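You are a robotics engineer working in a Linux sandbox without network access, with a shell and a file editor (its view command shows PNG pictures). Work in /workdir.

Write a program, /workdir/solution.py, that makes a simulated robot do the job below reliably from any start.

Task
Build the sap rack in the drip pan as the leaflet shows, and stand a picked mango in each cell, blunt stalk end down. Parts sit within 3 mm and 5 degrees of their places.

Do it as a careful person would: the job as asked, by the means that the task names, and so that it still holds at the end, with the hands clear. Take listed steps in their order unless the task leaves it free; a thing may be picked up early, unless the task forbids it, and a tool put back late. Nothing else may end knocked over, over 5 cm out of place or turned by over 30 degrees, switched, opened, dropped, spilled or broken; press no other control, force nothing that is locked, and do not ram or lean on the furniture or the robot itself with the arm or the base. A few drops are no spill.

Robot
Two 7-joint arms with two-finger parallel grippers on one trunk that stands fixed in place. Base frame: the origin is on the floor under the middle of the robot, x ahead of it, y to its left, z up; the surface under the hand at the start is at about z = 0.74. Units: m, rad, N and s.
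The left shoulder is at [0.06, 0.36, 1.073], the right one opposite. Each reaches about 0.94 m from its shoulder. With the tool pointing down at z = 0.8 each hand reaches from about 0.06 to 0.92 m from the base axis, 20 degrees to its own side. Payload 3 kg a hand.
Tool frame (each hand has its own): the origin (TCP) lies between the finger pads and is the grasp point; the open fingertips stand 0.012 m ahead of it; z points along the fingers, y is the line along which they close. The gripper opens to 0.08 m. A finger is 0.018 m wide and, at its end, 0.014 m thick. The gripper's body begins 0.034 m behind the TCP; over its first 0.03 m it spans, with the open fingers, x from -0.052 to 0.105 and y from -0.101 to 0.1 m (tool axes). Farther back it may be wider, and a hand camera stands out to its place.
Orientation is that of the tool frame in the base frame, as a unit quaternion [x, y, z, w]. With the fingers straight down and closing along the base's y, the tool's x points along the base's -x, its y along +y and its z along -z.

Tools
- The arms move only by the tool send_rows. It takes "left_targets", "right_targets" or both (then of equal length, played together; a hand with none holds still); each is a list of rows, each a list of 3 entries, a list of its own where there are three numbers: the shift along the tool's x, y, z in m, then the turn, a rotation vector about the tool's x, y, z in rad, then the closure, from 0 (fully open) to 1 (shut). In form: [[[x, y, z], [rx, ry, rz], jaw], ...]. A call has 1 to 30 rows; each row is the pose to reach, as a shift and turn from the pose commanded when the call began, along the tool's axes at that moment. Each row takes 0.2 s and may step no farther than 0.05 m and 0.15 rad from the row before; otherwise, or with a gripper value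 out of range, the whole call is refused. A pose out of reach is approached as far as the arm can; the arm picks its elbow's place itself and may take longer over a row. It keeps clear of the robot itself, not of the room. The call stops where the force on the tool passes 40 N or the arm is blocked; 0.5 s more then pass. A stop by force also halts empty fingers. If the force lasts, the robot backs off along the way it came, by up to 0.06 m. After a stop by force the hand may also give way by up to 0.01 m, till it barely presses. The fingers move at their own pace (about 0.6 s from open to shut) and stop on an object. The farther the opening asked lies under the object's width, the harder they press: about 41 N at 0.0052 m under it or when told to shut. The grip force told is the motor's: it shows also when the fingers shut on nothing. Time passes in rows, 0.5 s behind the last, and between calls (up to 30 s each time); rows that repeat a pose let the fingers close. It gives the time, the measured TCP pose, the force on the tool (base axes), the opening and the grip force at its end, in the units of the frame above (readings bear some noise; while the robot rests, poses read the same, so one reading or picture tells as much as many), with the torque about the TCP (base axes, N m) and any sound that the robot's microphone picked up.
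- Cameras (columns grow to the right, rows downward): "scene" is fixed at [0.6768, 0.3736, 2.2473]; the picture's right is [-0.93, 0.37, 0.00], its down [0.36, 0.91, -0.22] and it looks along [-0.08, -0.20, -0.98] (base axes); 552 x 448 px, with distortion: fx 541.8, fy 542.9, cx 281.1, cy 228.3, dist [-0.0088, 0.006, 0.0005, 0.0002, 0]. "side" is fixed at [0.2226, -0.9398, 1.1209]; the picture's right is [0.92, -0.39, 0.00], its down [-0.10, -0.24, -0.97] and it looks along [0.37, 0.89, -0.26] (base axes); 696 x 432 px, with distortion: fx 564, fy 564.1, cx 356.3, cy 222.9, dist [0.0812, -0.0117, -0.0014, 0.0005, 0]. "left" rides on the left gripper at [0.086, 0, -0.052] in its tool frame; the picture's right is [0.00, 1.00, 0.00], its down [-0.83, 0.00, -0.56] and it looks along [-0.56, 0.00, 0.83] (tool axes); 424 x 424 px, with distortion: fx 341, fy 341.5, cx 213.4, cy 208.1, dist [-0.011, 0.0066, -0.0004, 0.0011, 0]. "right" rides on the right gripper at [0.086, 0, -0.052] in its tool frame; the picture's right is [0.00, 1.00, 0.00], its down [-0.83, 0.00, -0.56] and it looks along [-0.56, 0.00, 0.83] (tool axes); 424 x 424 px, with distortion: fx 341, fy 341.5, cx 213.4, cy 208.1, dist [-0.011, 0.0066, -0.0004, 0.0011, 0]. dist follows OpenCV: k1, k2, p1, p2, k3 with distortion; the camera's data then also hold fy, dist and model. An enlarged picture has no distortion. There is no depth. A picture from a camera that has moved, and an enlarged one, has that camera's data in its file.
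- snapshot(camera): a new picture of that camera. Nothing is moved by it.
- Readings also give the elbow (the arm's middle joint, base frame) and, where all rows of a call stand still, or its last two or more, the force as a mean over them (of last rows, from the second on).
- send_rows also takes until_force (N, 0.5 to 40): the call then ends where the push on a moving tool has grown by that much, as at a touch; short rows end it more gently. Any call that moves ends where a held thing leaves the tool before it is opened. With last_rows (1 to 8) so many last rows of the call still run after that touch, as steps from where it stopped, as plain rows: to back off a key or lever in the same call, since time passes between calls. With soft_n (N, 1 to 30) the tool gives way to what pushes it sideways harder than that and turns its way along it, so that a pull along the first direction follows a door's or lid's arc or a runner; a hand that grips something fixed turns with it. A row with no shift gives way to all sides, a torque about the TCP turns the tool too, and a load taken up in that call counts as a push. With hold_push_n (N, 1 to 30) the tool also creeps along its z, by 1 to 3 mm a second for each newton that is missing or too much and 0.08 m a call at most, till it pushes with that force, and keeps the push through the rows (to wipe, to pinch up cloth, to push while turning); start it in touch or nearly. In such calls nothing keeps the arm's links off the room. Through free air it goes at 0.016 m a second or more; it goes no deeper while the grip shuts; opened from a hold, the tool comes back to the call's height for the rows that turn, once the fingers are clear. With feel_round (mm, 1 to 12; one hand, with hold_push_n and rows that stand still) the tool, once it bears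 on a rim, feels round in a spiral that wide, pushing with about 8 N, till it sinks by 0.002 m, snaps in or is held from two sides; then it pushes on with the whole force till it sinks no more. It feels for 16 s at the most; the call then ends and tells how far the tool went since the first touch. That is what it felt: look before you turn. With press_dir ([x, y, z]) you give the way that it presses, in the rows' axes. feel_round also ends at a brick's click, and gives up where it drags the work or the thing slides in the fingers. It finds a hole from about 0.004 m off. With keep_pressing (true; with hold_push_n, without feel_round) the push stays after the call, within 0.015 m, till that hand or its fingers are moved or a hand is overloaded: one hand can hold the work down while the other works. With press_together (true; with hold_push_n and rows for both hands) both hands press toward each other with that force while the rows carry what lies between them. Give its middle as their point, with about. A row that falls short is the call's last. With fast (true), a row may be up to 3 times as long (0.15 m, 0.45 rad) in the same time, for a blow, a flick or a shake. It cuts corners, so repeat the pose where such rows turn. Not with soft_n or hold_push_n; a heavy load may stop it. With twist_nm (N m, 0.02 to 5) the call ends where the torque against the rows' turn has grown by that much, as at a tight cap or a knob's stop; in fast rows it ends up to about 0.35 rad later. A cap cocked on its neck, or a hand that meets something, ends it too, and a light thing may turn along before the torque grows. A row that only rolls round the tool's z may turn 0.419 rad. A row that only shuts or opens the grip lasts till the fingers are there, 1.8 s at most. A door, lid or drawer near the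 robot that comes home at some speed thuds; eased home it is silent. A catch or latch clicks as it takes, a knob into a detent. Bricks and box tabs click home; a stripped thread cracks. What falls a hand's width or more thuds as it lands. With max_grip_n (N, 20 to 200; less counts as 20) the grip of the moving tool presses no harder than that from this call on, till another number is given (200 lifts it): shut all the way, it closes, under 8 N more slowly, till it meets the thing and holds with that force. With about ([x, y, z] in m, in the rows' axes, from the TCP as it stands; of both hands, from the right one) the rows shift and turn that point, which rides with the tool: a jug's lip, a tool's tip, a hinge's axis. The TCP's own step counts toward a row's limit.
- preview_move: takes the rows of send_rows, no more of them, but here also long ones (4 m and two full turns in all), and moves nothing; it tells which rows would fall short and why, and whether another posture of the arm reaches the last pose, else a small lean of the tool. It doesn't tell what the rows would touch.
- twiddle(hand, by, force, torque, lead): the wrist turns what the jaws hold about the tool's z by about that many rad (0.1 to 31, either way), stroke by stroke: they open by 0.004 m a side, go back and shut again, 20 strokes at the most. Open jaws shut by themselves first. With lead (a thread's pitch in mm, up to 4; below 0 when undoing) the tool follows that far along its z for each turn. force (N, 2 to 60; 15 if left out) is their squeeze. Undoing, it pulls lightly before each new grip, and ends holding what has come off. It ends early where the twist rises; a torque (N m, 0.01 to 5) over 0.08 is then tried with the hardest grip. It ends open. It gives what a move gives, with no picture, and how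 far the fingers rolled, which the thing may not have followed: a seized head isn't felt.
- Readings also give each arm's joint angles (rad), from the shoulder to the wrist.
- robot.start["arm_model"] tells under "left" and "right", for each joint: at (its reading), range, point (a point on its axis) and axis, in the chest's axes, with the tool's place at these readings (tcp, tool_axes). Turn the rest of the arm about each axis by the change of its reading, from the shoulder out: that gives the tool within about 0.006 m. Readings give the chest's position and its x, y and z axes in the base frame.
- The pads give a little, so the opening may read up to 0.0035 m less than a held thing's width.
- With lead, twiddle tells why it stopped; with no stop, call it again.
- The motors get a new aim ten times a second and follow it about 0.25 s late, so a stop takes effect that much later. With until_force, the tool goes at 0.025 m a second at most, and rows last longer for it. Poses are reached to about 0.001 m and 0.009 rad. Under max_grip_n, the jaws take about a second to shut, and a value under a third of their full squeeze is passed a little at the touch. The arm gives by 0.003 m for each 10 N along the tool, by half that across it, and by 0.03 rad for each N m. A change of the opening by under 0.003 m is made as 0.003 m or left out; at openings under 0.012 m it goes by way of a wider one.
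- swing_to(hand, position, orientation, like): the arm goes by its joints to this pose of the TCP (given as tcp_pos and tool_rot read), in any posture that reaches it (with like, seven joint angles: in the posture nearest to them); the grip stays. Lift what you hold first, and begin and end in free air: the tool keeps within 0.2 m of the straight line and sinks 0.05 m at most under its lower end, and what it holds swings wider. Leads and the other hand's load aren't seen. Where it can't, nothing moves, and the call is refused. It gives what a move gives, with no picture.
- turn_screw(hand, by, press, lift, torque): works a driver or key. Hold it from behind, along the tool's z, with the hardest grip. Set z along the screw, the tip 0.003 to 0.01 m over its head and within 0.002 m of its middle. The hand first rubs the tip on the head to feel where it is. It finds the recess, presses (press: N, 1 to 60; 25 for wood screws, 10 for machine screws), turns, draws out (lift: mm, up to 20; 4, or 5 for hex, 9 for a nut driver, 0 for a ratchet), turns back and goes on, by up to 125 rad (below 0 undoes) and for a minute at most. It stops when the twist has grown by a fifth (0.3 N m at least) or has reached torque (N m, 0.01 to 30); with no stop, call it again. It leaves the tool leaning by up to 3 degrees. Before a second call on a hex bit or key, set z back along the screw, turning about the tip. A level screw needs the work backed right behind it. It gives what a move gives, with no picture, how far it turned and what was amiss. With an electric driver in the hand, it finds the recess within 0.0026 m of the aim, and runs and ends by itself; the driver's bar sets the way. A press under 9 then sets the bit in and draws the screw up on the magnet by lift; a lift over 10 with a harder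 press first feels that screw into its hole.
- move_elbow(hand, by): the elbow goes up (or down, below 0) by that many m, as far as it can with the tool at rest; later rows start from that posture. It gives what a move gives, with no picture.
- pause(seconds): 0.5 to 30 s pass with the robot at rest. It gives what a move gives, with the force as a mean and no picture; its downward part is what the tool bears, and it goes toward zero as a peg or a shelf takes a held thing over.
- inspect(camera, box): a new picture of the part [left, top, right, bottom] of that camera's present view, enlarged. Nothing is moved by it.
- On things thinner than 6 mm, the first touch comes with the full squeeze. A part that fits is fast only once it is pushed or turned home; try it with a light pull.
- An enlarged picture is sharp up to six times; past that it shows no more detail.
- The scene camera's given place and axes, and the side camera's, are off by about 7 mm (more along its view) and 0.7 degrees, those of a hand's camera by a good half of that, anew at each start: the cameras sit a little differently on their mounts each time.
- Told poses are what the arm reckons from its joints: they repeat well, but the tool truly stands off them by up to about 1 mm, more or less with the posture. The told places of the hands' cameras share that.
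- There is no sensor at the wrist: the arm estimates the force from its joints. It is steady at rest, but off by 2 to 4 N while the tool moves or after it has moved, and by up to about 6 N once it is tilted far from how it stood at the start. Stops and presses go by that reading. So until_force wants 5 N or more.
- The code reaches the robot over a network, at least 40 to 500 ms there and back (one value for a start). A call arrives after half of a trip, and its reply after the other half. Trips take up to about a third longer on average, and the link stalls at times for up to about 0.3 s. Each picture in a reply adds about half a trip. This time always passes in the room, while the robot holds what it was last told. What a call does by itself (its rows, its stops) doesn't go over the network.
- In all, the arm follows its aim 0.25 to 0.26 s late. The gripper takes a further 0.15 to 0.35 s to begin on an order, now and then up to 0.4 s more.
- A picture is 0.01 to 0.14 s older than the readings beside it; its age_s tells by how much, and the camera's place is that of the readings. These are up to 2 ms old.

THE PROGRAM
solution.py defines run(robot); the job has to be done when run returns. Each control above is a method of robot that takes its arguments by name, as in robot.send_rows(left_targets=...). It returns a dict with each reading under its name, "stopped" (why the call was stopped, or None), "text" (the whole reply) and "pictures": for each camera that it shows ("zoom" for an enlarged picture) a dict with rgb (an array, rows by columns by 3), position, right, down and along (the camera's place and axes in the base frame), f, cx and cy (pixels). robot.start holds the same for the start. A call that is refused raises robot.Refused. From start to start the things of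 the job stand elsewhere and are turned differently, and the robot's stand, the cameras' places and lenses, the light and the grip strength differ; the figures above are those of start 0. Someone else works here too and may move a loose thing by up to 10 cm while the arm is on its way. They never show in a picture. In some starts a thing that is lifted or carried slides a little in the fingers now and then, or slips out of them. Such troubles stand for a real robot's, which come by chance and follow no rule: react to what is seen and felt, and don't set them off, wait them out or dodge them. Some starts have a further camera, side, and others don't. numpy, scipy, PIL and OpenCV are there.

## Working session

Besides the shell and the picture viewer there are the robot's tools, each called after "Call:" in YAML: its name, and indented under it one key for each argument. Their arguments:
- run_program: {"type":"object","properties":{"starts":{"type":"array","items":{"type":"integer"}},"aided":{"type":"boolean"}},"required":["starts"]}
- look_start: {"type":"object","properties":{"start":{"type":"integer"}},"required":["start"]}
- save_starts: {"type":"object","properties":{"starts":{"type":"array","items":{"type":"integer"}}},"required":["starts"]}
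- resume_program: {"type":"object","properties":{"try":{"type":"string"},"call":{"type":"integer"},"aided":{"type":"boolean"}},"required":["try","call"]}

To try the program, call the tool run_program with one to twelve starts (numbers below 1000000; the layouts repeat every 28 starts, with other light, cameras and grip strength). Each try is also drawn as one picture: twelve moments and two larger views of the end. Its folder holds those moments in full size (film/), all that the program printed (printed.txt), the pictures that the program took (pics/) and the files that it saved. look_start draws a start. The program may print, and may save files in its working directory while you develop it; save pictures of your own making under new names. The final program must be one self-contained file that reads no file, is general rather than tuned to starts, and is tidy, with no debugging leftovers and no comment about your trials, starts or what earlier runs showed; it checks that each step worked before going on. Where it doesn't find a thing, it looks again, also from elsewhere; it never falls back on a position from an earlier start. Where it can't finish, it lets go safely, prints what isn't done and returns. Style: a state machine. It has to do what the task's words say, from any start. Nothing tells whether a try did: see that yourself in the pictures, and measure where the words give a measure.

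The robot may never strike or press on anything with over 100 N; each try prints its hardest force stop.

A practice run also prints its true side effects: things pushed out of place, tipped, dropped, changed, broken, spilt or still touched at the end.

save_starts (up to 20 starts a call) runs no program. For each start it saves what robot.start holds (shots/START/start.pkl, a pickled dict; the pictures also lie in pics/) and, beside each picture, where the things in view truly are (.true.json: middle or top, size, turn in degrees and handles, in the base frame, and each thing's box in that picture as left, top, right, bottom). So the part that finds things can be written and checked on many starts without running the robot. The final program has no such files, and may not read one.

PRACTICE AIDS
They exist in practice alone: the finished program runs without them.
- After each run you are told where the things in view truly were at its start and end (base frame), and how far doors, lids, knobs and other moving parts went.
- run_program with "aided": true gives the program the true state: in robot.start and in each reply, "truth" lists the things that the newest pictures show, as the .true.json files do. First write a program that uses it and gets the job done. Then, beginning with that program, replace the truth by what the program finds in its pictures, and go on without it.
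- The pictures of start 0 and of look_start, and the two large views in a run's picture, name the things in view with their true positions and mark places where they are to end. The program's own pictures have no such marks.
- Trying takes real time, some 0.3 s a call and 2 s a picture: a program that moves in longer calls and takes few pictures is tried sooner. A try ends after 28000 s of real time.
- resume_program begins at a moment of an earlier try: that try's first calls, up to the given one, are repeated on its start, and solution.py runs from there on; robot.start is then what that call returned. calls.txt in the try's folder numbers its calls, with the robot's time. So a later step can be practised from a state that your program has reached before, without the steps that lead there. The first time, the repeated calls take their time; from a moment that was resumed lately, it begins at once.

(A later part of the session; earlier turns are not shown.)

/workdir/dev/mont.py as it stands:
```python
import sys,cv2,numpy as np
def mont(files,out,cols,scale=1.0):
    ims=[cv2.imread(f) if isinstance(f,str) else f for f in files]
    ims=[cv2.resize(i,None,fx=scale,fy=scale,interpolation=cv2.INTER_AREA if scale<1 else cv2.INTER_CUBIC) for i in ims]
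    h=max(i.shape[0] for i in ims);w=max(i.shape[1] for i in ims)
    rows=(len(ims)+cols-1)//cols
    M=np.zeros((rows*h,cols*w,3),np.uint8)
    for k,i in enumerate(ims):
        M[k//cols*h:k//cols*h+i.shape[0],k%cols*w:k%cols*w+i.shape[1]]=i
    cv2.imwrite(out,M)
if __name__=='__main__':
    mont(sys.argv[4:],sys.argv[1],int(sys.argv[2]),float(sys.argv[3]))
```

Call:
run_program:
  starts: [142,143,144,145,146,147,148,149,150,151,152,167]
  aided: false

```text
start 142: the program ran to its end; ended at 948 s after 618 calls; force stops 0; side effects: none; picture: runs/049_start142/film.png
truly, at the start (base frame, m): drip pan middle [0.496, 0.1, 0.753], turned -13.0 degrees; end plate middle [0.457, -0.175, 0.795], turned -5.0 degrees; end plate middle [0.453, -0.217, 0.795], turned -5.0 degrees; cell divider middle [0.469, -0.05, 0.766], turned -5.0 degrees; cell divider middle [0.465, -0.091, 0.766], turned -5.0 degrees; cell divider middle [0.461, -0.133, 0.766], turned -5.0 degrees; bearer rod middle [0.596, 0.447, 0.761], turned -105.0 degrees; side rail middle [0.678, 0.425, 0.766], turned -105.0 degrees; bearer rod middle [0.637, 0.436, 0.761], turned -105.0 degrees; side rail middle [0.718, 0.414, 0.766], turned -105.0 degrees; picked mango middle [0.622, -0.168, 0.763], turned -9.0 degrees; picked mango middle [0.785, -0.269, 0.763], turned 12.0 degrees; picked mango middle [0.558, -0.324, 0.763], turned 10.0 degrees; picked mango middle [0.74, 0.088, 0.763], turned -86.0 degrees; plate stand middle [0.461, -0.133, 0.75], turned -95.0 degrees; rail rest middle [0.657, 0.43, 0.751], turned -105.0 degrees
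truly, at the end (base frame, m): drip pan middle [0.496, 0.1, 0.753], turned -13.0 degrees; end plate middle [0.362, 0.132, 0.792], turned 76.0 degrees; end plate middle [0.63, 0.067, 0.792], turned 77.0 degrees; cell divider middle [0.496, 0.1, 0.821], turned 76.0 degrees; cell divider middle [0.563, 0.084, 0.821], turned 76.0 degrees; cell divider middle [0.429, 0.116, 0.821], turned 77.0 degrees; bearer rod middle [0.501, 0.117, 0.784], turned -14.0 degrees; side rail middle [0.504, 0.133, 0.821], turned -14.0 degrees; bearer rod middle [0.493, 0.082, 0.784], turned -14.0 degrees; side rail middle [0.488, 0.066, 0.821], turned -14.0 degrees; picked mango middle [0.457, 0.111, 0.839], turned -1.0 degrees; picked mango middle [0.39, 0.127, 0.839], turned 5.0 degrees; picked mango middle [0.595, 0.078, 0.839], turned 3.0 degrees; picked mango middle [0.526, 0.095, 0.839], turned -1.0 degrees
The rack is built and the mangoes stand in it.

start 143: the program ran to its end; ended at 856 s after 570 calls; force stops 0; side effects: none; picture: runs/049_start143/film.png
truly, at the start (base frame, m): drip pan middle [0.449, 0.108, 0.753], turned 149.0 degrees; end plate middle [0.392, -0.259, 0.795], turned -36.0 degrees; end plate middle [0.367, -0.293, 0.795], turned -36.0 degrees; cell divider middle [0.466, -0.158, 0.766], turned -36.0 degrees; cell divider middle [0.441, -0.192, 0.766], turned -36.0 degrees; cell divider middle [0.417, -0.225, 0.766], turned -36.0 degrees; bearer rod middle [0.493, 0.442, 0.761], turned -103.0 degrees; side rail middle [0.576, 0.423, 0.766], turned -103.0 degrees; bearer rod middle [0.534, 0.433, 0.761], turned -103.0 degrees; side rail middle [0.617, 0.414, 0.766], turned -103.0 degrees; picked mango middle [0.712,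 -0.093, 0.763], turned 20.0 degrees; picked mango middle [0.599, -0.199, 0.763], turned 4.0 degrees; picked mango middle [0.643, -0.36, 0.763], turned 39.0 degrees; picked mango middle [0.713, 0.109, 0.763], turned -99.0 degrees; plate stand middle [0.417, -0.225, 0.75], turned -126.0 degrees; rail rest middle [0.555, 0.428, 0.751], turned -103.0 degrees
truly, at the end (base frame, m): drip pan middle [0.449, 0.108, 0.753], turned 149.0 degrees; end plate middle [0.331, 0.18, 0.792], turned -121.0 degrees; end plate middle [0.568, 0.037, 0.792], turned 59.0 degrees; cell divider middle [0.39, 0.144, 0.821], turned -121.0 degrees; cell divider middle [0.508, 0.073, 0.821], turned -121.0 degrees; cell divider middle [0.449, 0.109, 0.821], turned -121.0 degrees; bearer rod middle [0.46, 0.123, 0.784], turned -31.0 degrees; side rail middle [0.432, 0.079, 0.821], turned -31.0 degrees; bearer rod middle [0.441, 0.093, 0.784], turned -31.0 degrees; side rail middle [0.467, 0.138, 0.821], turned -31.0 degrees; picked mango middle [0.364, 0.163, 0.84], turned 42.0 degrees; picked mango middle [0.422, 0.129, 0.839], turned -21.0 degrees; picked mango middle [0.476, 0.096, 0.839], turned -24.0 degrees; picked mango middle [0.54, 0.057, 0.839], turned -17.0 degrees
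The rack is built and the mangoes stand in it.

start 144: the program ran to its end; ended at 1036 s after 558 calls; force stops 0; side effects: none; picture: runs/049_start144/film.png
truly, at the start (base frame, m): drip pan middle [0.422, -0.014, 0.753], turned 146.0 degrees; end plate middle [0.459, -0.385, 0.795], turned -28.0 degrees; end plate middle [0.439, -0.422, 0.795], turned -28.0 degrees; cell divider middle [0.519, -0.275, 0.766], turned -28.0 degrees; cell divider middle [0.499, -0.312, 0.766], turned -28.0 degrees; cell divider middle [0.479, -0.349, 0.766], turned -28.0 degrees; bearer rod middle [0.444, 0.32, 0.761], turned -62.0 degrees; side rail middle [0.518, 0.36, 0.766], turned -62.0 degrees; bearer rod middle [0.481, 0.34, 0.761], turned -62.0 degrees; side rail middle [0.555, 0.38, 0.766], turned -62.0 degrees; picked mango middle [0.712, -0.219, 0.763], turned -8.0 degrees; picked mango middle [0.683, -0.317, 0.763], turned -15.0 degrees; picked mango middle [0.667, -0.435, 0.763], turned 11.0 degrees; picked mango middle [0.7, -0.098, 0.763], turned -81.0 degrees; plate stand middle [0.479, -0.349, 0.75], turned -118.0 degrees; rail rest middle [0.5, 0.35, 0.751], turned -62.0 degrees
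truly, at the end (base frame, m): drip pan middle [0.422, -0.014, 0.753], turned 146.0 degrees; end plate middle [0.307, 0.063, 0.792], turned 56.0 degrees; end plate middle [0.536, -0.091, 0.792], turned 56.0 degrees; cell divider middle [0.421, -0.014, 0.822], turned 56.0 degrees; cell divider middle [0.479, -0.052, 0.822], turned 56.0 degrees; cell divider middle [0.364, 0.025, 0.822], turned 56.0 degrees; bearer rod middle [0.431, 0.001, 0.784], turned -34.0 degrees; side rail middle [0.441, 0.015, 0.822], turned -34.0 degrees; bearer rod middle [0.412, -0.029, 0.784], turned -34.0 degrees; side rail middle [0.402, -0.042, 0.821], turned -34.0 degrees; picked mango middle [0.512, -0.068, 0.841], turned -136.0 degrees; picked mango middle [0.446, -0.027, 0.839], turned -32.0 degrees; picked mango middle [0.389, 0.011, 0.839], turned -24.0 degrees; picked mango middle [0.332, 0.049, 0.839], turned -34.0 degrees
The rack is built and the mangoes stand in it.

start 145: the program ran to its end; ended at 1008 s after 612 calls; force stops 0; side effects: none; picture: runs/049_start145/film.png
truly, at the start (base frame, m): drip pan middle [0.454, 0.05, 0.753], turned -174.0 degrees; end plate middle [0.443, -0.221, 0.795], turned 34.0 degrees; end plate middle [0.466, -0.256, 0.795], turned 34.0 degrees; cell divider middle [0.373, -0.116, 0.766], turned 34.0 degrees; cell divider middle [0.396, -0.151, 0.766], turned 34.0 degrees; cell divider middle [0.42, -0.186, 0.766], turned 34.0 degrees; bearer rod middle [0.495, 0.362, 0.761], turned -78.0 degrees; side rail middle [0.577, 0.378, 0.766], turned -78.0 degrees; bearer rod middle [0.536, 0.37, 0.761], turned -78.0 degrees; side rail middle [0.619, 0.387, 0.766], turned -78.0 degrees; picked mango middle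 [0.605, -0.111, 0.763], turned -13.0 degrees; picked mango middle [0.701, -0.221, 0.763], turned 8.0 degrees; picked mango middle [0.622, -0.321, 0.763], turned 5.0 degrees; picked mango middle [0.725, 0.044, 0.763], turned -64.0 degrees; plate stand middle [0.42, -0.186, 0.75], turned -56.0 degrees; rail rest middle [0.557, 0.374, 0.751], turned -78.0 degrees
truly, at the end (base frame, m): drip pan middle [0.454, 0.05, 0.753], turned -174.0 degrees; end plate middle [0.591, 0.064, 0.792], turned 96.0 degrees; end plate middle [0.316, 0.035, 0.792], turned 96.0 degrees; cell divider middle [0.385, 0.042, 0.822], turned 96.0 degrees; cell divider middle [0.453, 0.049, 0.822], turned 96.0 degrees; cell divider middle [0.522, 0.057, 0.822], turned 96.0 degrees; bearer rod middle [0.455, 0.032, 0.784], turned -174.0 degrees; side rail middle [0.45, 0.084, 0.821], turned 6.0 degrees; bearer rod middle [0.452, 0.067, 0.784], turned -174.0 degrees; side rail middle [0.457, 0.015, 0.822], turned -174.0 degrees; picked mango middle [0.493, 0.054, 0.838], turned -158.0 degrees; picked mango middle [0.348, 0.033, 0.841], turned 83.0 degrees; picked mango middle [0.42, 0.044, 0.838], turned 168.0 degrees; picked mango middle [0.552, 0.061, 0.838], turned -14.0 degrees
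The rack is built and the mangoes stand in it.

start 146: the program ran to its end; ended at 926 s after 614 calls; force stops 0; side effects: none; picture: runs/049_start146/film.png
truly, at the start (base frame, m): drip pan middle [0.63, 0.054, 0.753], turned 157.0 degrees; end plate middle [0.663, -0.258, 0.795], turned 1.0 degrees; end plate middle [0.664, -0.3, 0.795], turned 1.0 degrees; cell divider middle [0.659, -0.132, 0.766], turned 1.0 degrees; cell divider middle [0.66, -0.174, 0.766], turned 1.0 degrees; cell divider middle [0.662, -0.216, 0.766], turned 1.0 degrees; bearer rod middle [0.724, 0.407, 0.761], turned -72.0 degrees; side rail middle [0.804, 0.433, 0.766], turned -72.0 degrees; bearer rod middle [0.764, 0.42, 0.761], turned -72.0 degrees; side rail middle [0.844, 0.447, 0.766], turned -72.0 degrees; picked mango middle [0.808, -0.169, 0.763], turned -8.0 degrees; picked mango middle [0.853, -0.261, 0.763], turned 4.0 degrees; picked mango middle [0.811, -0.378, 0.763], turned -24.0 degrees; picked mango middle [0.885, 0.062, 0.763], turned -94.0 degrees; plate stand middle [0.662, -0.216, 0.75], turned -89.0 degrees; rail rest middle [0.784, 0.427, 0.751], turned -72.0 degrees
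truly, at the end (base frame, m): drip pan middle [0.63, 0.054, 0.753], turned 157.0 degrees; end plate middle [0.503, 0.108, 0.792], turned 67.0 degrees; end plate middle [0.757, -0.001, 0.792], turned 67.0 degrees; cell divider middle [0.567, 0.08, 0.821], turned 67.0 degrees; cell divider middle [0.63, 0.053, 0.821], turned 67.0 degrees; cell divider middle [0.693, 0.027, 0.822], turned 67.0 degrees; bearer rod middle [0.637, 0.07, 0.784], turned -23.0 degrees; side rail middle [0.644, 0.085, 0.821], turned -23.0 degrees; bearer rod middle [0.623, 0.037, 0.784], turned -23.0 degrees; side rail middle [0.616, 0.022, 0.821], turned -23.0 degrees; picked mango middle [0.667, 0.036, 0.839], turned 167.0 degrees; picked mango middle [0.534, 0.095, 0.84], turned -110.0 degrees; picked mango middle [0.6, 0.065, 0.838], turned 112.0 degrees; picked mango middle [0.722, 0.015, 0.838], turned -31.0 degrees
The rack is built and the mangoes stand in it.

start 147: the program ran to its end; ended at 959 s after 591 calls; force stops 0; side effects: none; picture: runs/049_start147/film.png
truly, at the start (base frame, m): drip pan middle [0.468, 0.022, 0.753], turned -153.0 degrees; end plate middle [0.468, -0.322, 0.795], turned -28.0 degrees; end plate middle [0.448, -0.358, 0.795], turned -28.0 degrees; cell divider middle [0.528, -0.211, 0.766], turned -28.0 degrees; cell divider middle [0.508, -0.248, 0.766], turned -28.0 degrees; cell divider middle [0.488, -0.285, 0.766], turned -28.0 degrees; bearer rod middle [0.445, 0.321, 0.761], turned -82.0 degrees; side rail middle [0.529, 0.333, 0.766], turned -82.0 degrees; bearer rod middle [0.487, 0.327, 0.761], turned -82.0 degrees; side rail middle [0.571, 0.339, 0.766], turned -82.0 degrees; picked mango middle [0.73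, -0.141, 0.763], turned 20.0 degrees; picked mango middle [0.783, -0.28, 0.763], turned -4.0 degrees; picked mango middle [0.721, -0.377, 0.763], turned -13.0 degrees; picked mango middle [0.717, 0.092, 0.763], turned -72.0 degrees; plate stand middle [0.488, -0.285, 0.75], turned -118.0 degrees; rail rest middle [0.508, 0.33, 0.751], turned -82.0 degrees
truly, at the end (base frame, m): drip pan middle [0.468, 0.022, 0.753], turned -153.0 degrees; end plate middle [0.345, -0.041, 0.792], turned 117.0 degrees; end plate middle [0.592, 0.083, 0.792], turned 117.0 degrees; cell divider middle [0.469, 0.021, 0.822], turned -63.0 degrees; cell divider middle [0.531, 0.052, 0.822], turned -63.0 degrees; cell divider middle [0.407, -0.01, 0.822], turned 117.0 degrees; bearer rod middle [0.476, 0.005, 0.784], turned -153.0 degrees; side rail middle [0.484, -0.01, 0.821], turned -153.0 degrees; bearer rod middle [0.461, 0.037, 0.784], turned -153.0 degrees; side rail middle [0.453, 0.052, 0.822], turned -153.0 degrees; picked mango middle [0.505, 0.039, 0.838], turned -144.0 degrees; picked mango middle [0.38, -0.026, 0.838], turned 151.0 degrees; picked mango middle [0.442, 0.007, 0.838], turned -143.0 degrees; picked mango middle [0.56, 0.072, 0.841], turned -66.0 degrees
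The rack is built and the mangoes stand in it.

start 148: the program ran to its end; ended at 956 s after 639 calls; force stops 0; side effects: none; picture: runs/049_start148/film.png
truly, at the start (base frame, m): drip pan middle [0.66, 0.108, 0.753], turned -82.0 degrees; end plate middle [0.542, -0.276, 0.795], turned -32.0 degrees; end plate middle [0.52, -0.311, 0.795], turned -32.0 degrees; cell divider middle [0.609, -0.169, 0.766], turned -32.0 degrees; cell divider middle [0.587, -0.205, 0.766], turned -32.0 degrees; cell divider middle [0.565, -0.24, 0.766], turned -32.0 degrees; bearer rod middle [0.629, 0.499, 0.761], turned -108.0 degrees; side rail middle [0.709, 0.473, 0.766], turned -108.0 degrees; bearer rod middle [0.669, 0.486, 0.761], turned -108.0 degrees; side rail middle [0.749, 0.46, 0.766], turned -108.0 degrees; picked mango middle [0.795, -0.14, 0.763], turned 6.0 degrees; picked mango middle [0.766, -0.218, 0.763], turned 0.0 degrees; picked mango middle [0.854, -0.327, 0.763], turned -32.0 degrees; picked mango middle [0.83, 0.033, 0.763], turned -109.0 degrees; plate stand middle [0.565, -0.24, 0.75], turned -122.0 degrees; rail rest middle [0.689, 0.479, 0.751], turned -108.0 degrees
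truly, at the end (base frame, m): drip pan middle [0.66, 0.108, 0.753], turned -82.0 degrees; end plate middle [0.642, 0.245, 0.792], turned 8.0 degrees; end plate middle [0.679, -0.029, 0.792], turned 8.0 degrees; cell divider middle [0.651, 0.177, 0.821], turned 8.0 degrees; cell divider middle [0.67, 0.04, 0.821], turned -172.0 degrees; cell divider middle [0.66, 0.109, 0.821], turned -172.0 degrees; bearer rod middle [0.678, 0.11, 0.784], turned -82.0 degrees; side rail middle [0.626, 0.104, 0.821], turned -82.0 degrees; bearer rod middle [0.643, 0.105, 0.784], turned -82.0 degrees; side rail middle [0.695, 0.113, 0.821], turned -82.0 degrees; picked mango middle [0.679, 0.003, 0.841], turned 111.0 degrees; picked mango middle [0.647, 0.206, 0.838], turned 93.0 degrees; picked mango middle [0.667, 0.072, 0.839], turned -9.0 degrees; picked mango middle [0.657, 0.142, 0.839], turned -6.0 degrees
The rack is built and the mangoes stand in it.

start 149: the program ran to its end; ended at 1013 s after 634 calls; force stops 0; side effects: none; picture: runs/049_start149/film.png
truly, at the start (base frame, m): drip pan middle [0.521, 0.115, 0.753], turned 129.0 degrees; end plate middle [0.576, -0.269, 0.795], turned -1.0 degrees; end plate middle [0.575, -0.311, 0.795], turned -1.0 degrees; cell divider middle [0.578, -0.143, 0.766], turned -1.0 degrees; cell divider middle [0.578, -0.185, 0.766], turned -1.0 degrees; cell divider middle [0.577, -0.227, 0.766], turned -1.0 degrees; bearer rod middle [0.728, 0.347, 0.761], turned -85.0 degrees; side rail middle [0.812, 0.355, 0.766], turned -85.0 degrees; bearer rod middle [0.769, 0.351, 0.761], turned -85.0 degrees; side rail middle [0.854, 0.359, 0.766], turned -85.0 degrees; picked mango middle [0.852, -0.102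, 0.763], turned -3.0 degrees; picked mango middle [0.819, -0.206, 0.763], turned -8.0 degrees; picked mango middle [0.829, -0.333, 0.763], turned 17.0 degrees; picked mango middle [0.859, 0.09, 0.763], turned -68.0 degrees; plate stand middle [0.577, -0.227, 0.75], turned -91.0 degrees; rail rest middle [0.791, 0.353, 0.751], turned -85.0 degrees
truly, at the end (base frame, m): drip pan middle [0.521, 0.115, 0.753], turned 129.0 degrees; end plate middle [0.434, 0.223, 0.792], turned 39.0 degrees; end plate middle [0.607, 0.008, 0.792], turned 39.0 degrees; cell divider middle [0.564, 0.061, 0.821], turned 39.0 degrees; cell divider middle [0.478, 0.169, 0.822], turned 39.0 degrees; cell divider middle [0.521, 0.115, 0.822], turned -141.0 degrees; bearer rod middle [0.534, 0.126, 0.784], turned -51.0 degrees; side rail middle [0.494, 0.094, 0.821], turned -51.0 degrees; bearer rod middle [0.507, 0.104, 0.784], turned -51.0 degrees; side rail middle [0.548, 0.137, 0.821], turned -51.0 degrees; picked mango middle [0.589, 0.037, 0.841], turned -100.0 degrees; picked mango middle [0.54, 0.094, 0.839], turned -42.0 degrees; picked mango middle [0.496, 0.148, 0.839], turned -40.0 degrees; picked mango middle [0.458, 0.197, 0.838], turned -119.0 degrees
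grasp: a thing has slipped out of the fingers
The rack is built and the mangoes stand in it.

start 150: the program ran to its end; ended at 1027 s after 588 calls; force stops 0; side effects: none; picture: runs/049_start150/film.png
truly, at the start (base frame, m): drip pan middle [0.51, 0.015, 0.753], turned -38.0 degrees; end plate middle [0.543, -0.372, 0.795], turned 12.0 degrees; end plate middle [0.552, -0.413, 0.795], turned 12.0 degrees; cell divider middle [0.517, -0.248, 0.766], turned 12.0 degrees; cell divider middle [0.525, -0.289, 0.766], turned 12.0 degrees; cell divider middle [0.534, -0.331, 0.766], turned 12.0 degrees; bearer rod middle [0.624, 0.33, 0.761], turned -72.0 degrees; side rail middle [0.704, 0.356, 0.766], turned -72.0 degrees; bearer rod middle [0.664, 0.343, 0.761], turned -72.0 degrees; side rail middle [0.744, 0.369, 0.766], turned -72.0 degrees; picked mango middle [0.714, -0.228, 0.763], turned 16.0 degrees; picked mango middle [0.717, -0.325, 0.763], turned 1.0 degrees; picked mango middle [0.699, -0.465, 0.763], turned 23.0 degrees; picked mango middle [0.758, -0.02, 0.763], turned -52.0 degrees; plate stand middle [0.534, -0.331, 0.75], turned -78.0 degrees; rail rest middle [0.684, 0.349, 0.751], turned -72.0 degrees
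truly, at the end (base frame, m): drip pan middle [0.51, 0.015, 0.753], turned -38.0 degrees; end plate middle [0.401, 0.1, 0.792], turned 52.0 degrees; end plate middle [0.618, -0.07, 0.792], turned 52.0 degrees; cell divider middle [0.455, 0.057, 0.822], turned 52.0 degrees; cell divider middle [0.51, 0.015, 0.822], turned 52.0 degrees; cell divider middle [0.564, -0.028, 0.822], turned 52.0 degrees; bearer rod middle [0.521, 0.028, 0.784], turned -38.0 degrees; side rail middle [0.531, 0.042, 0.822], turned -38.0 degrees; bearer rod middle [0.499, 0.001, 0.784], turned -38.0 degrees; side rail middle [0.488, -0.013, 0.822], turned -38.0 degrees; picked mango middle [0.595, -0.046, 0.841], turned -137.0 degrees; picked mango middle [0.533, -0.001, 0.839], turned -29.0 degrees; picked mango middle [0.478, 0.041, 0.839], turned -27.0 degrees; picked mango middle [0.419, 0.074, 0.837], turned 35.0 degrees
The rack is built and the mangoes stand in it.

start 151: the program ran to its end; ended at 981 s after 567 calls; force stops 0; side effects: none; picture: runs/049_start151/film.png
truly, at the start (base frame, m): drip pan middle [0.467, 0.12, 0.753], turned 162.0 degrees; end plate middle [0.479, -0.209, 0.795], turned 4.0 degrees; end plate middle [0.482, -0.251, 0.795], turned 4.0 degrees; cell divider middle [0.471, -0.083, 0.766], turned 4.0 degrees; cell divider middle [0.473, -0.125, 0.766], turned 4.0 degrees; cell divider middle [0.476, -0.167, 0.766], turned 4.0 degrees; bearer rod middle [0.542, 0.478, 0.761], turned -112.0 degrees; side rail middle [0.621, 0.446, 0.766], turned -112.0 degrees; bearer rod middle [0.581, 0.462, 0.761], turned -112.0 degrees; side rail middle [0.659, 0.43, 0.766], turned -112.0 degrees; picked mango middle [0.643,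 -0.076, 0.763], turned 3.0 degrees; picked mango middle [0.713, -0.182, 0.763], turned 26.0 degrees; picked mango middle [0.584, -0.357, 0.763], turned -13.0 degrees; picked mango middle [0.732, 0.159, 0.763], turned -108.0 degrees; plate stand middle [0.476, -0.167, 0.75], turned -86.0 degrees; rail rest middle [0.601, 0.454, 0.751], turned -112.0 degrees
truly, at the end (base frame, m): drip pan middle [0.467, 0.12, 0.753], turned 162.0 degrees; end plate middle [0.335, 0.162, 0.792], turned -108.0 degrees; end plate middle [0.598, 0.078, 0.792], turned 72.0 degrees; cell divider middle [0.533, 0.099, 0.821], turned 72.0 degrees; cell divider middle [0.401, 0.141, 0.822], turned 72.0 degrees; cell divider middle [0.467, 0.121, 0.821], turned 72.0 degrees; bearer rod middle [0.472, 0.137, 0.784], turned -18.0 degrees; side rail middle [0.456, 0.087, 0.821], turned -18.0 degrees; bearer rod middle [0.462, 0.103, 0.784], turned -18.0 degrees; side rail middle [0.477, 0.153, 0.822], turned -18.0 degrees; picked mango middle [0.5, 0.111, 0.838], turned -63.0 degrees; picked mango middle [0.428, 0.134, 0.839], turned -4.0 degrees; picked mango middle [0.568, 0.093, 0.841], turned -76.0 degrees; picked mango middle [0.367, 0.153, 0.838], turned -23.0 degrees
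The rack is built and the mangoes stand in it.

start 152: the program ran to its end; ended at 885 s after 604 calls; force stops 0; side effects: none; picture: runs/049_start152/film.png
truly, at the start (base frame, m): drip pan middle [0.593, 0.043, 0.753], turned -97.0 degrees; end plate middle [0.548, -0.332, 0.795], turned 31.0 degrees; end plate middle [0.569, -0.369, 0.795], turned 31.0 degrees; cell divider middle [0.484, -0.224, 0.766], turned 31.0 degrees; cell divider middle [0.505, -0.26, 0.766], turned 31.0 degrees; cell divider middle [0.526, -0.296, 0.766], turned 31.0 degrees; bearer rod middle [0.508, 0.451, 0.761], turned -100.0 degrees; side rail middle [0.591, 0.436, 0.766], turned -100.0 degrees; bearer rod middle [0.549, 0.444, 0.761], turned -100.0 degrees; side rail middle [0.632, 0.429, 0.766], turned -100.0 degrees; picked mango middle [0.774, -0.174, 0.763], turned -6.0 degrees; picked mango middle [0.79, -0.283, 0.763], turned 2.0 degrees; picked mango middle [0.706, -0.41, 0.763], turned -8.0 degrees; picked mango middle [0.754, -0.047, 0.763], turned -67.0 degrees; plate stand middle [0.526, -0.296, 0.75], turned -59.0 degrees; rail rest middle [0.57, 0.44, 0.751], turned -100.0 degrees
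truly, at the end (base frame, m): drip pan middle [0.593, 0.043, 0.753], turned -97.0 degrees; end plate middle [0.612, 0.18, 0.792], turned 172.0 degrees; end plate middle [0.576, -0.094, 0.792], turned -8.0 degrees; cell divider middle [0.603, 0.112, 0.822], turned 173.0 degrees; cell divider middle [0.585, -0.025, 0.822], turned -8.0 degrees; cell divider middle [0.594, 0.043, 0.822], turned 172.0 degrees; bearer rod middle [0.611, 0.041, 0.784], turned -97.0 degrees; side rail middle [0.56, 0.048, 0.822], turned -97.0 degrees; bearer rod middle [0.576, 0.044, 0.784], turned -97.0 degrees; side rail middle [0.628, 0.039, 0.822], turned -97.0 degrees; picked mango middle [0.585, -0.063, 0.841], turned 153.0 degrees; picked mango middle [0.605, 0.075, 0.84], turned 148.0 degrees; picked mango middle [0.596, 0.009, 0.84], turned 170.0 degrees; picked mango middle [0.602, 0.148, 0.841], turned -8.0 degrees
The rack is built and the mangoes stand in it.

start 167: the program ran to its end; ended at 1148 s after 605 calls; force stops 0; side effects: none; picture: runs/049_start167/film.png
truly, at the start (base frame, m): drip pan middle [0.433, 0.12, 0.753], turned -161.0 degrees; end plate middle [0.414, -0.194, 0.795], turned 12.0 degrees; end plate middle [0.422, -0.235, 0.795], turned 12.0 degrees; cell divider middle [0.388, -0.071, 0.766], turned 12.0 degrees; cell divider middle [0.396, -0.112, 0.766], turned 12.0 degrees; cell divider middle [0.405, -0.153, 0.766], turned 12.0 degrees; bearer rod middle [0.623, 0.395, 0.761], turned -76.0 degrees; side rail middle [0.705, 0.415, 0.766], turned -76.0 degrees; bearer rod middle [0.663, 0.405, 0.761], turned -76.0 degrees; side rail middle [0.746, 0.425, 0.766], turned -76.0 degrees; picked mango middle [0.668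, -0.094, 0.763], turned -14.0 degrees; picked mango middle [0.719, -0.212, 0.763], turned -6.0 degrees; picked mango middle [0.567, -0.325, 0.763], turned 24.0 degrees; picked mango middle [0.724, 0.068, 0.763], turned -60.0 degrees; plate stand middle [0.405, -0.153, 0.75], turned -78.0 degrees; rail rest middle [0.684, 0.41, 0.751], turned -76.0 degrees
truly, at the end (base frame, m): drip pan middle [0.433, 0.12, 0.753], turned -161.0 degrees; end plate middle [0.302, 0.077, 0.792], turned 109.0 degrees; end plate middle [0.564, 0.165, 0.792], turned 109.0 degrees; cell divider middle [0.368, 0.1, 0.822], turned 109.0 degrees; cell divider middle [0.499, 0.143, 0.821], turned 109.0 degrees; cell divider middle [0.433, 0.122, 0.822], turned 109.0 degrees; bearer rod middle [0.439, 0.105, 0.784], turned -161.0 degrees; side rail middle [0.422, 0.154, 0.821], turned 19.0 degrees; bearer rod middle [0.428, 0.138, 0.784], turned 19.0 degrees; side rail middle [0.444, 0.089, 0.821], turned -161.0 degrees; picked mango middle [0.339, 0.088, 0.838], turned 70.0 degrees; picked mango middle [0.464, 0.134, 0.839], turned 32.0 degrees; picked mango middle [0.395, 0.113, 0.836], turned 8.0 degrees; picked mango middle [0.532, 0.156, 0.84], turned 111.0 degrees
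carry: a thing has slipped out of the fingers
The rack is built and the mangoes stand in it.
```

```bash
cd /workdir
cat > /tmp/chk.py <<'E'
import numpy as np
# pan x y yaw | plates | dividers | rods | rails   (mm, from the tool's true end places; heights were all within 1 mm of the seats)
D = {142:"496 100 -13|362 132 630 67|496 100 563 84 429 116|501 117 493 82|504 133 488 66",
143:"449 108 149|331 180 568 37|390 144 508 73 449 109|460 123 441 93|432 79 467 138",
144:"422 -14 146|307 63 536 -91|421 -14 479 -52 364 25|431 1 412 -29|441 15 402 -42",
145:"454 50 -174|591 64 316 35|385 42 453 49 522 57|455 32 452 67|450 84 457 15",
146:"630 54 157|503 108 757 -1|567 80 630 53 693 27|637 70 623 37|644 85 616 22",
147:"468 22 -153|345 -41 592 83|469 21 531 52 407 -10|476 5 461 37|484 -10 453 52",
148:"660 108 -82|642 245 679 -29|651 177 670 40 660 109|678 110 643 105|626 104 695 113",
149:"521 115 129|434 223 607 8|564 61 478 169 521 115|534 126 507 104|494 94 548 137",
150:"510 15 -38|401 100 618 -70|455 57 510 15 564 -28|521 28 499 1|531 42 488 -13",
151:"467 120 162|335 162 598 78|533 99 401 141 467 121|472 137 462 103|456 87 477 153",
152:"593 43 -97|612 180 576 -94|603 112 585 -25 594 43|611 41 576 44|560 48 628 39",
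167:"433 120 -161|302 77 564 165|368 100 499 143 433 122|439 105 428 138|422 154 444 89"}
S = [[(-138,0),(138,0)],[(-69,0),(0,0),(69,0)],[(0,-17),(0,17)],[(0,-34.5),(0,34.5)]]
for s,t in D.items():
    g=[np.array(p.split(),float) for p in t.split('|')]; out=[]
    for a in np.radians(g[0][2]+np.linspace(-.5,.5,11)):   # the pan's turn is told to a whole degree
        R=np.array([[np.cos(a),-np.sin(a)],[np.sin(a),np.cos(a)]])
        out.append([np.linalg.norm(((p.reshape(-1,2)-g[0][:2])@R)[:,None]-np.array(q),axis=2).min(0).max() for p,q in zip(g[1:],S)])
    print(s, np.round(min(out,key=max),1), 'as told', np.round(max(out[5]),1))
E
python3 /tmp/chk.py; ls runs/049_start167/pics | tail -4
python3 dev/mont.py /tmp/m.png 4 0.8 $(for s in 142 143 144 145 146 147 148 149 150 151 152 167; do ls runs/049_start$s/pics/*.png | tail -1; done)
```

```text
142 [1.5 0.3 1.7 0.6] as told 2.0
143 [1.7 1.1 2.2 1.1] as told 2.3
144 [0.5 1.  1.  1. ] as told 1.0
145 [0.9 1.4 1.4 1. ] as told 1.4
146 [1.3 1.  1.4 1. ] as told 1.4
147 [1.5 1.5 1.8 1.3] as told 2.0
148 [1.  1.1 1.2 0.9] as told 1.3
149 [0.8 0.2 0.8 0.6] as told 0.9
150 [0.6 1.  0.8 1.1] as told 1.1
151 [0.6 1.  0.8 0.6] as told 1.0
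152 [1.  1.2 1.2 1.3] as told 2.2
167 [1.2 2.  1.9 1.7] as told 2.5
654_zoom.json
654_zoom.png
657_zoom.json
657_zoom.png
```

View /tmp/m.png

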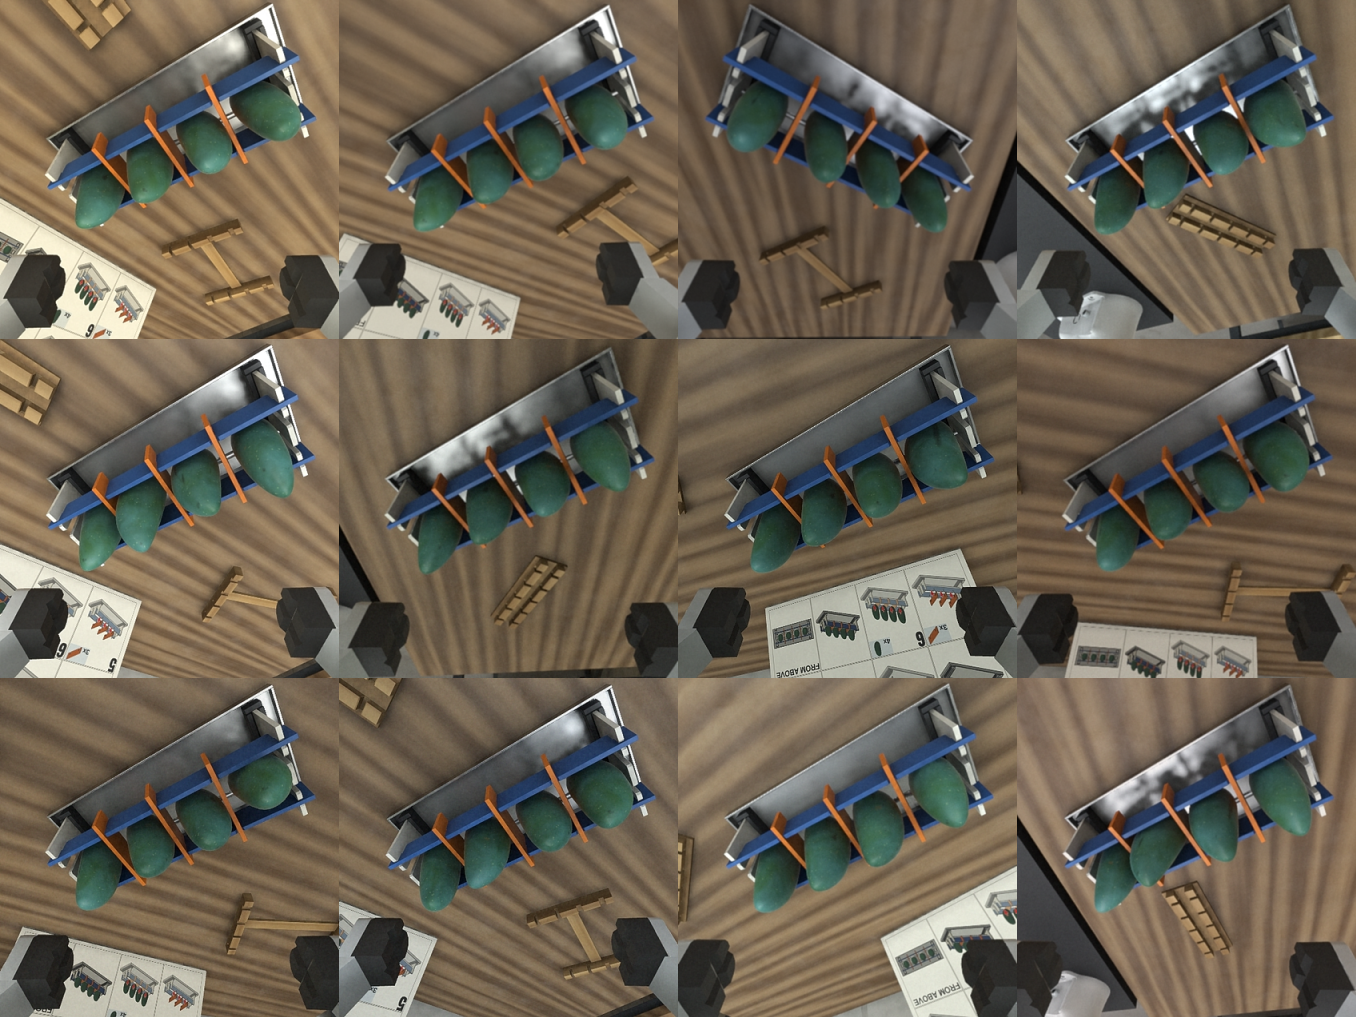

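```bash
cd /workdir; python3 dev/mont.py /tmp/m.png 2 1.3 runs/049_start167/pics/654_zoom.png runs/049_start167/pics/657_zoom.png; python3 - <<'E'
import re
for s in (149,167):
    L=[l.split() for l in open(f'runs/049_start{s}/calls.txt')]
    seq=''.join({'swing_to':'w','send_rows':'r','inspect':'i'}[l[3]] for l in L)
    print(s,[(m.start()+1,L[m.start()][1]) for m in re.finditer(r'(w+i){4}',seq)], len(L))
E
ls runs/049_start167/film; cat runs/049_start167/pics/657_zoom.json | head -c 700
```

```text
149 [(3, '5.9'), (13, '21.0'), (21, '45.3'), (293, '439.1')] 634
167 [(3, '6.6'), (13, '24.1'), (21, '53.6'), (482, '909.8')] 602
00_0s.png
01_54s.png
02_82s.png
03_143s.png
04_198s.png
05_278s.png
06_348s.png
07_484s.png
08_668s.png
09_888s.png
10_986s.png
11_1148s.png
{"position": [0.4595, 0.294, 1.1006], "right": [0.9806, -0.1953, 0.0144], "down": [-0.1662, -0.7908, 0.5892], "along": [-0.1037, -0.5802, -0.8079], "f": 339.2, "cx": 213.9, "cy": 207.8, "age_s": 0.108}
```

View /tmp/m.png

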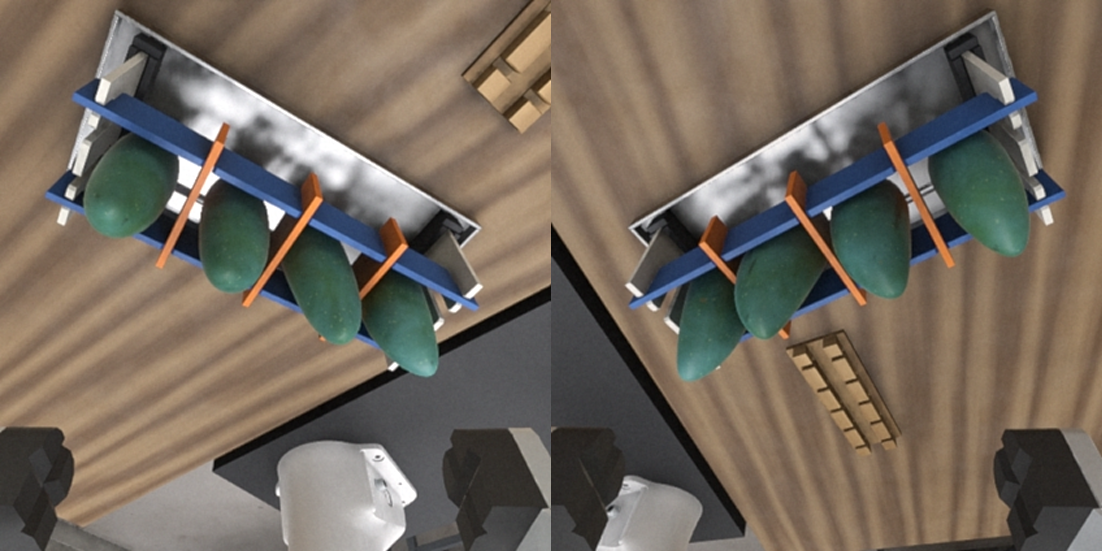

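```bash
cd /workdir; md5sum solution.py; wc -l solution.py src/*; ls; ls -d */ | head -50
```

```text
534b2035bc40758c8edf175ed0416365  solution.py
  2334 solution.py
    99 src/a_head.py
   312 src/b_shapes.py
   512 src/c_vision.py
   301 src/d_arm.py
   487 src/e_room.py
   623 src/f_job.py
  4668 total
build.sh
dev
pics
runs
shots
solution.py
src
start0
dev/
pics/
runs/
shots/
src/
start0/
```

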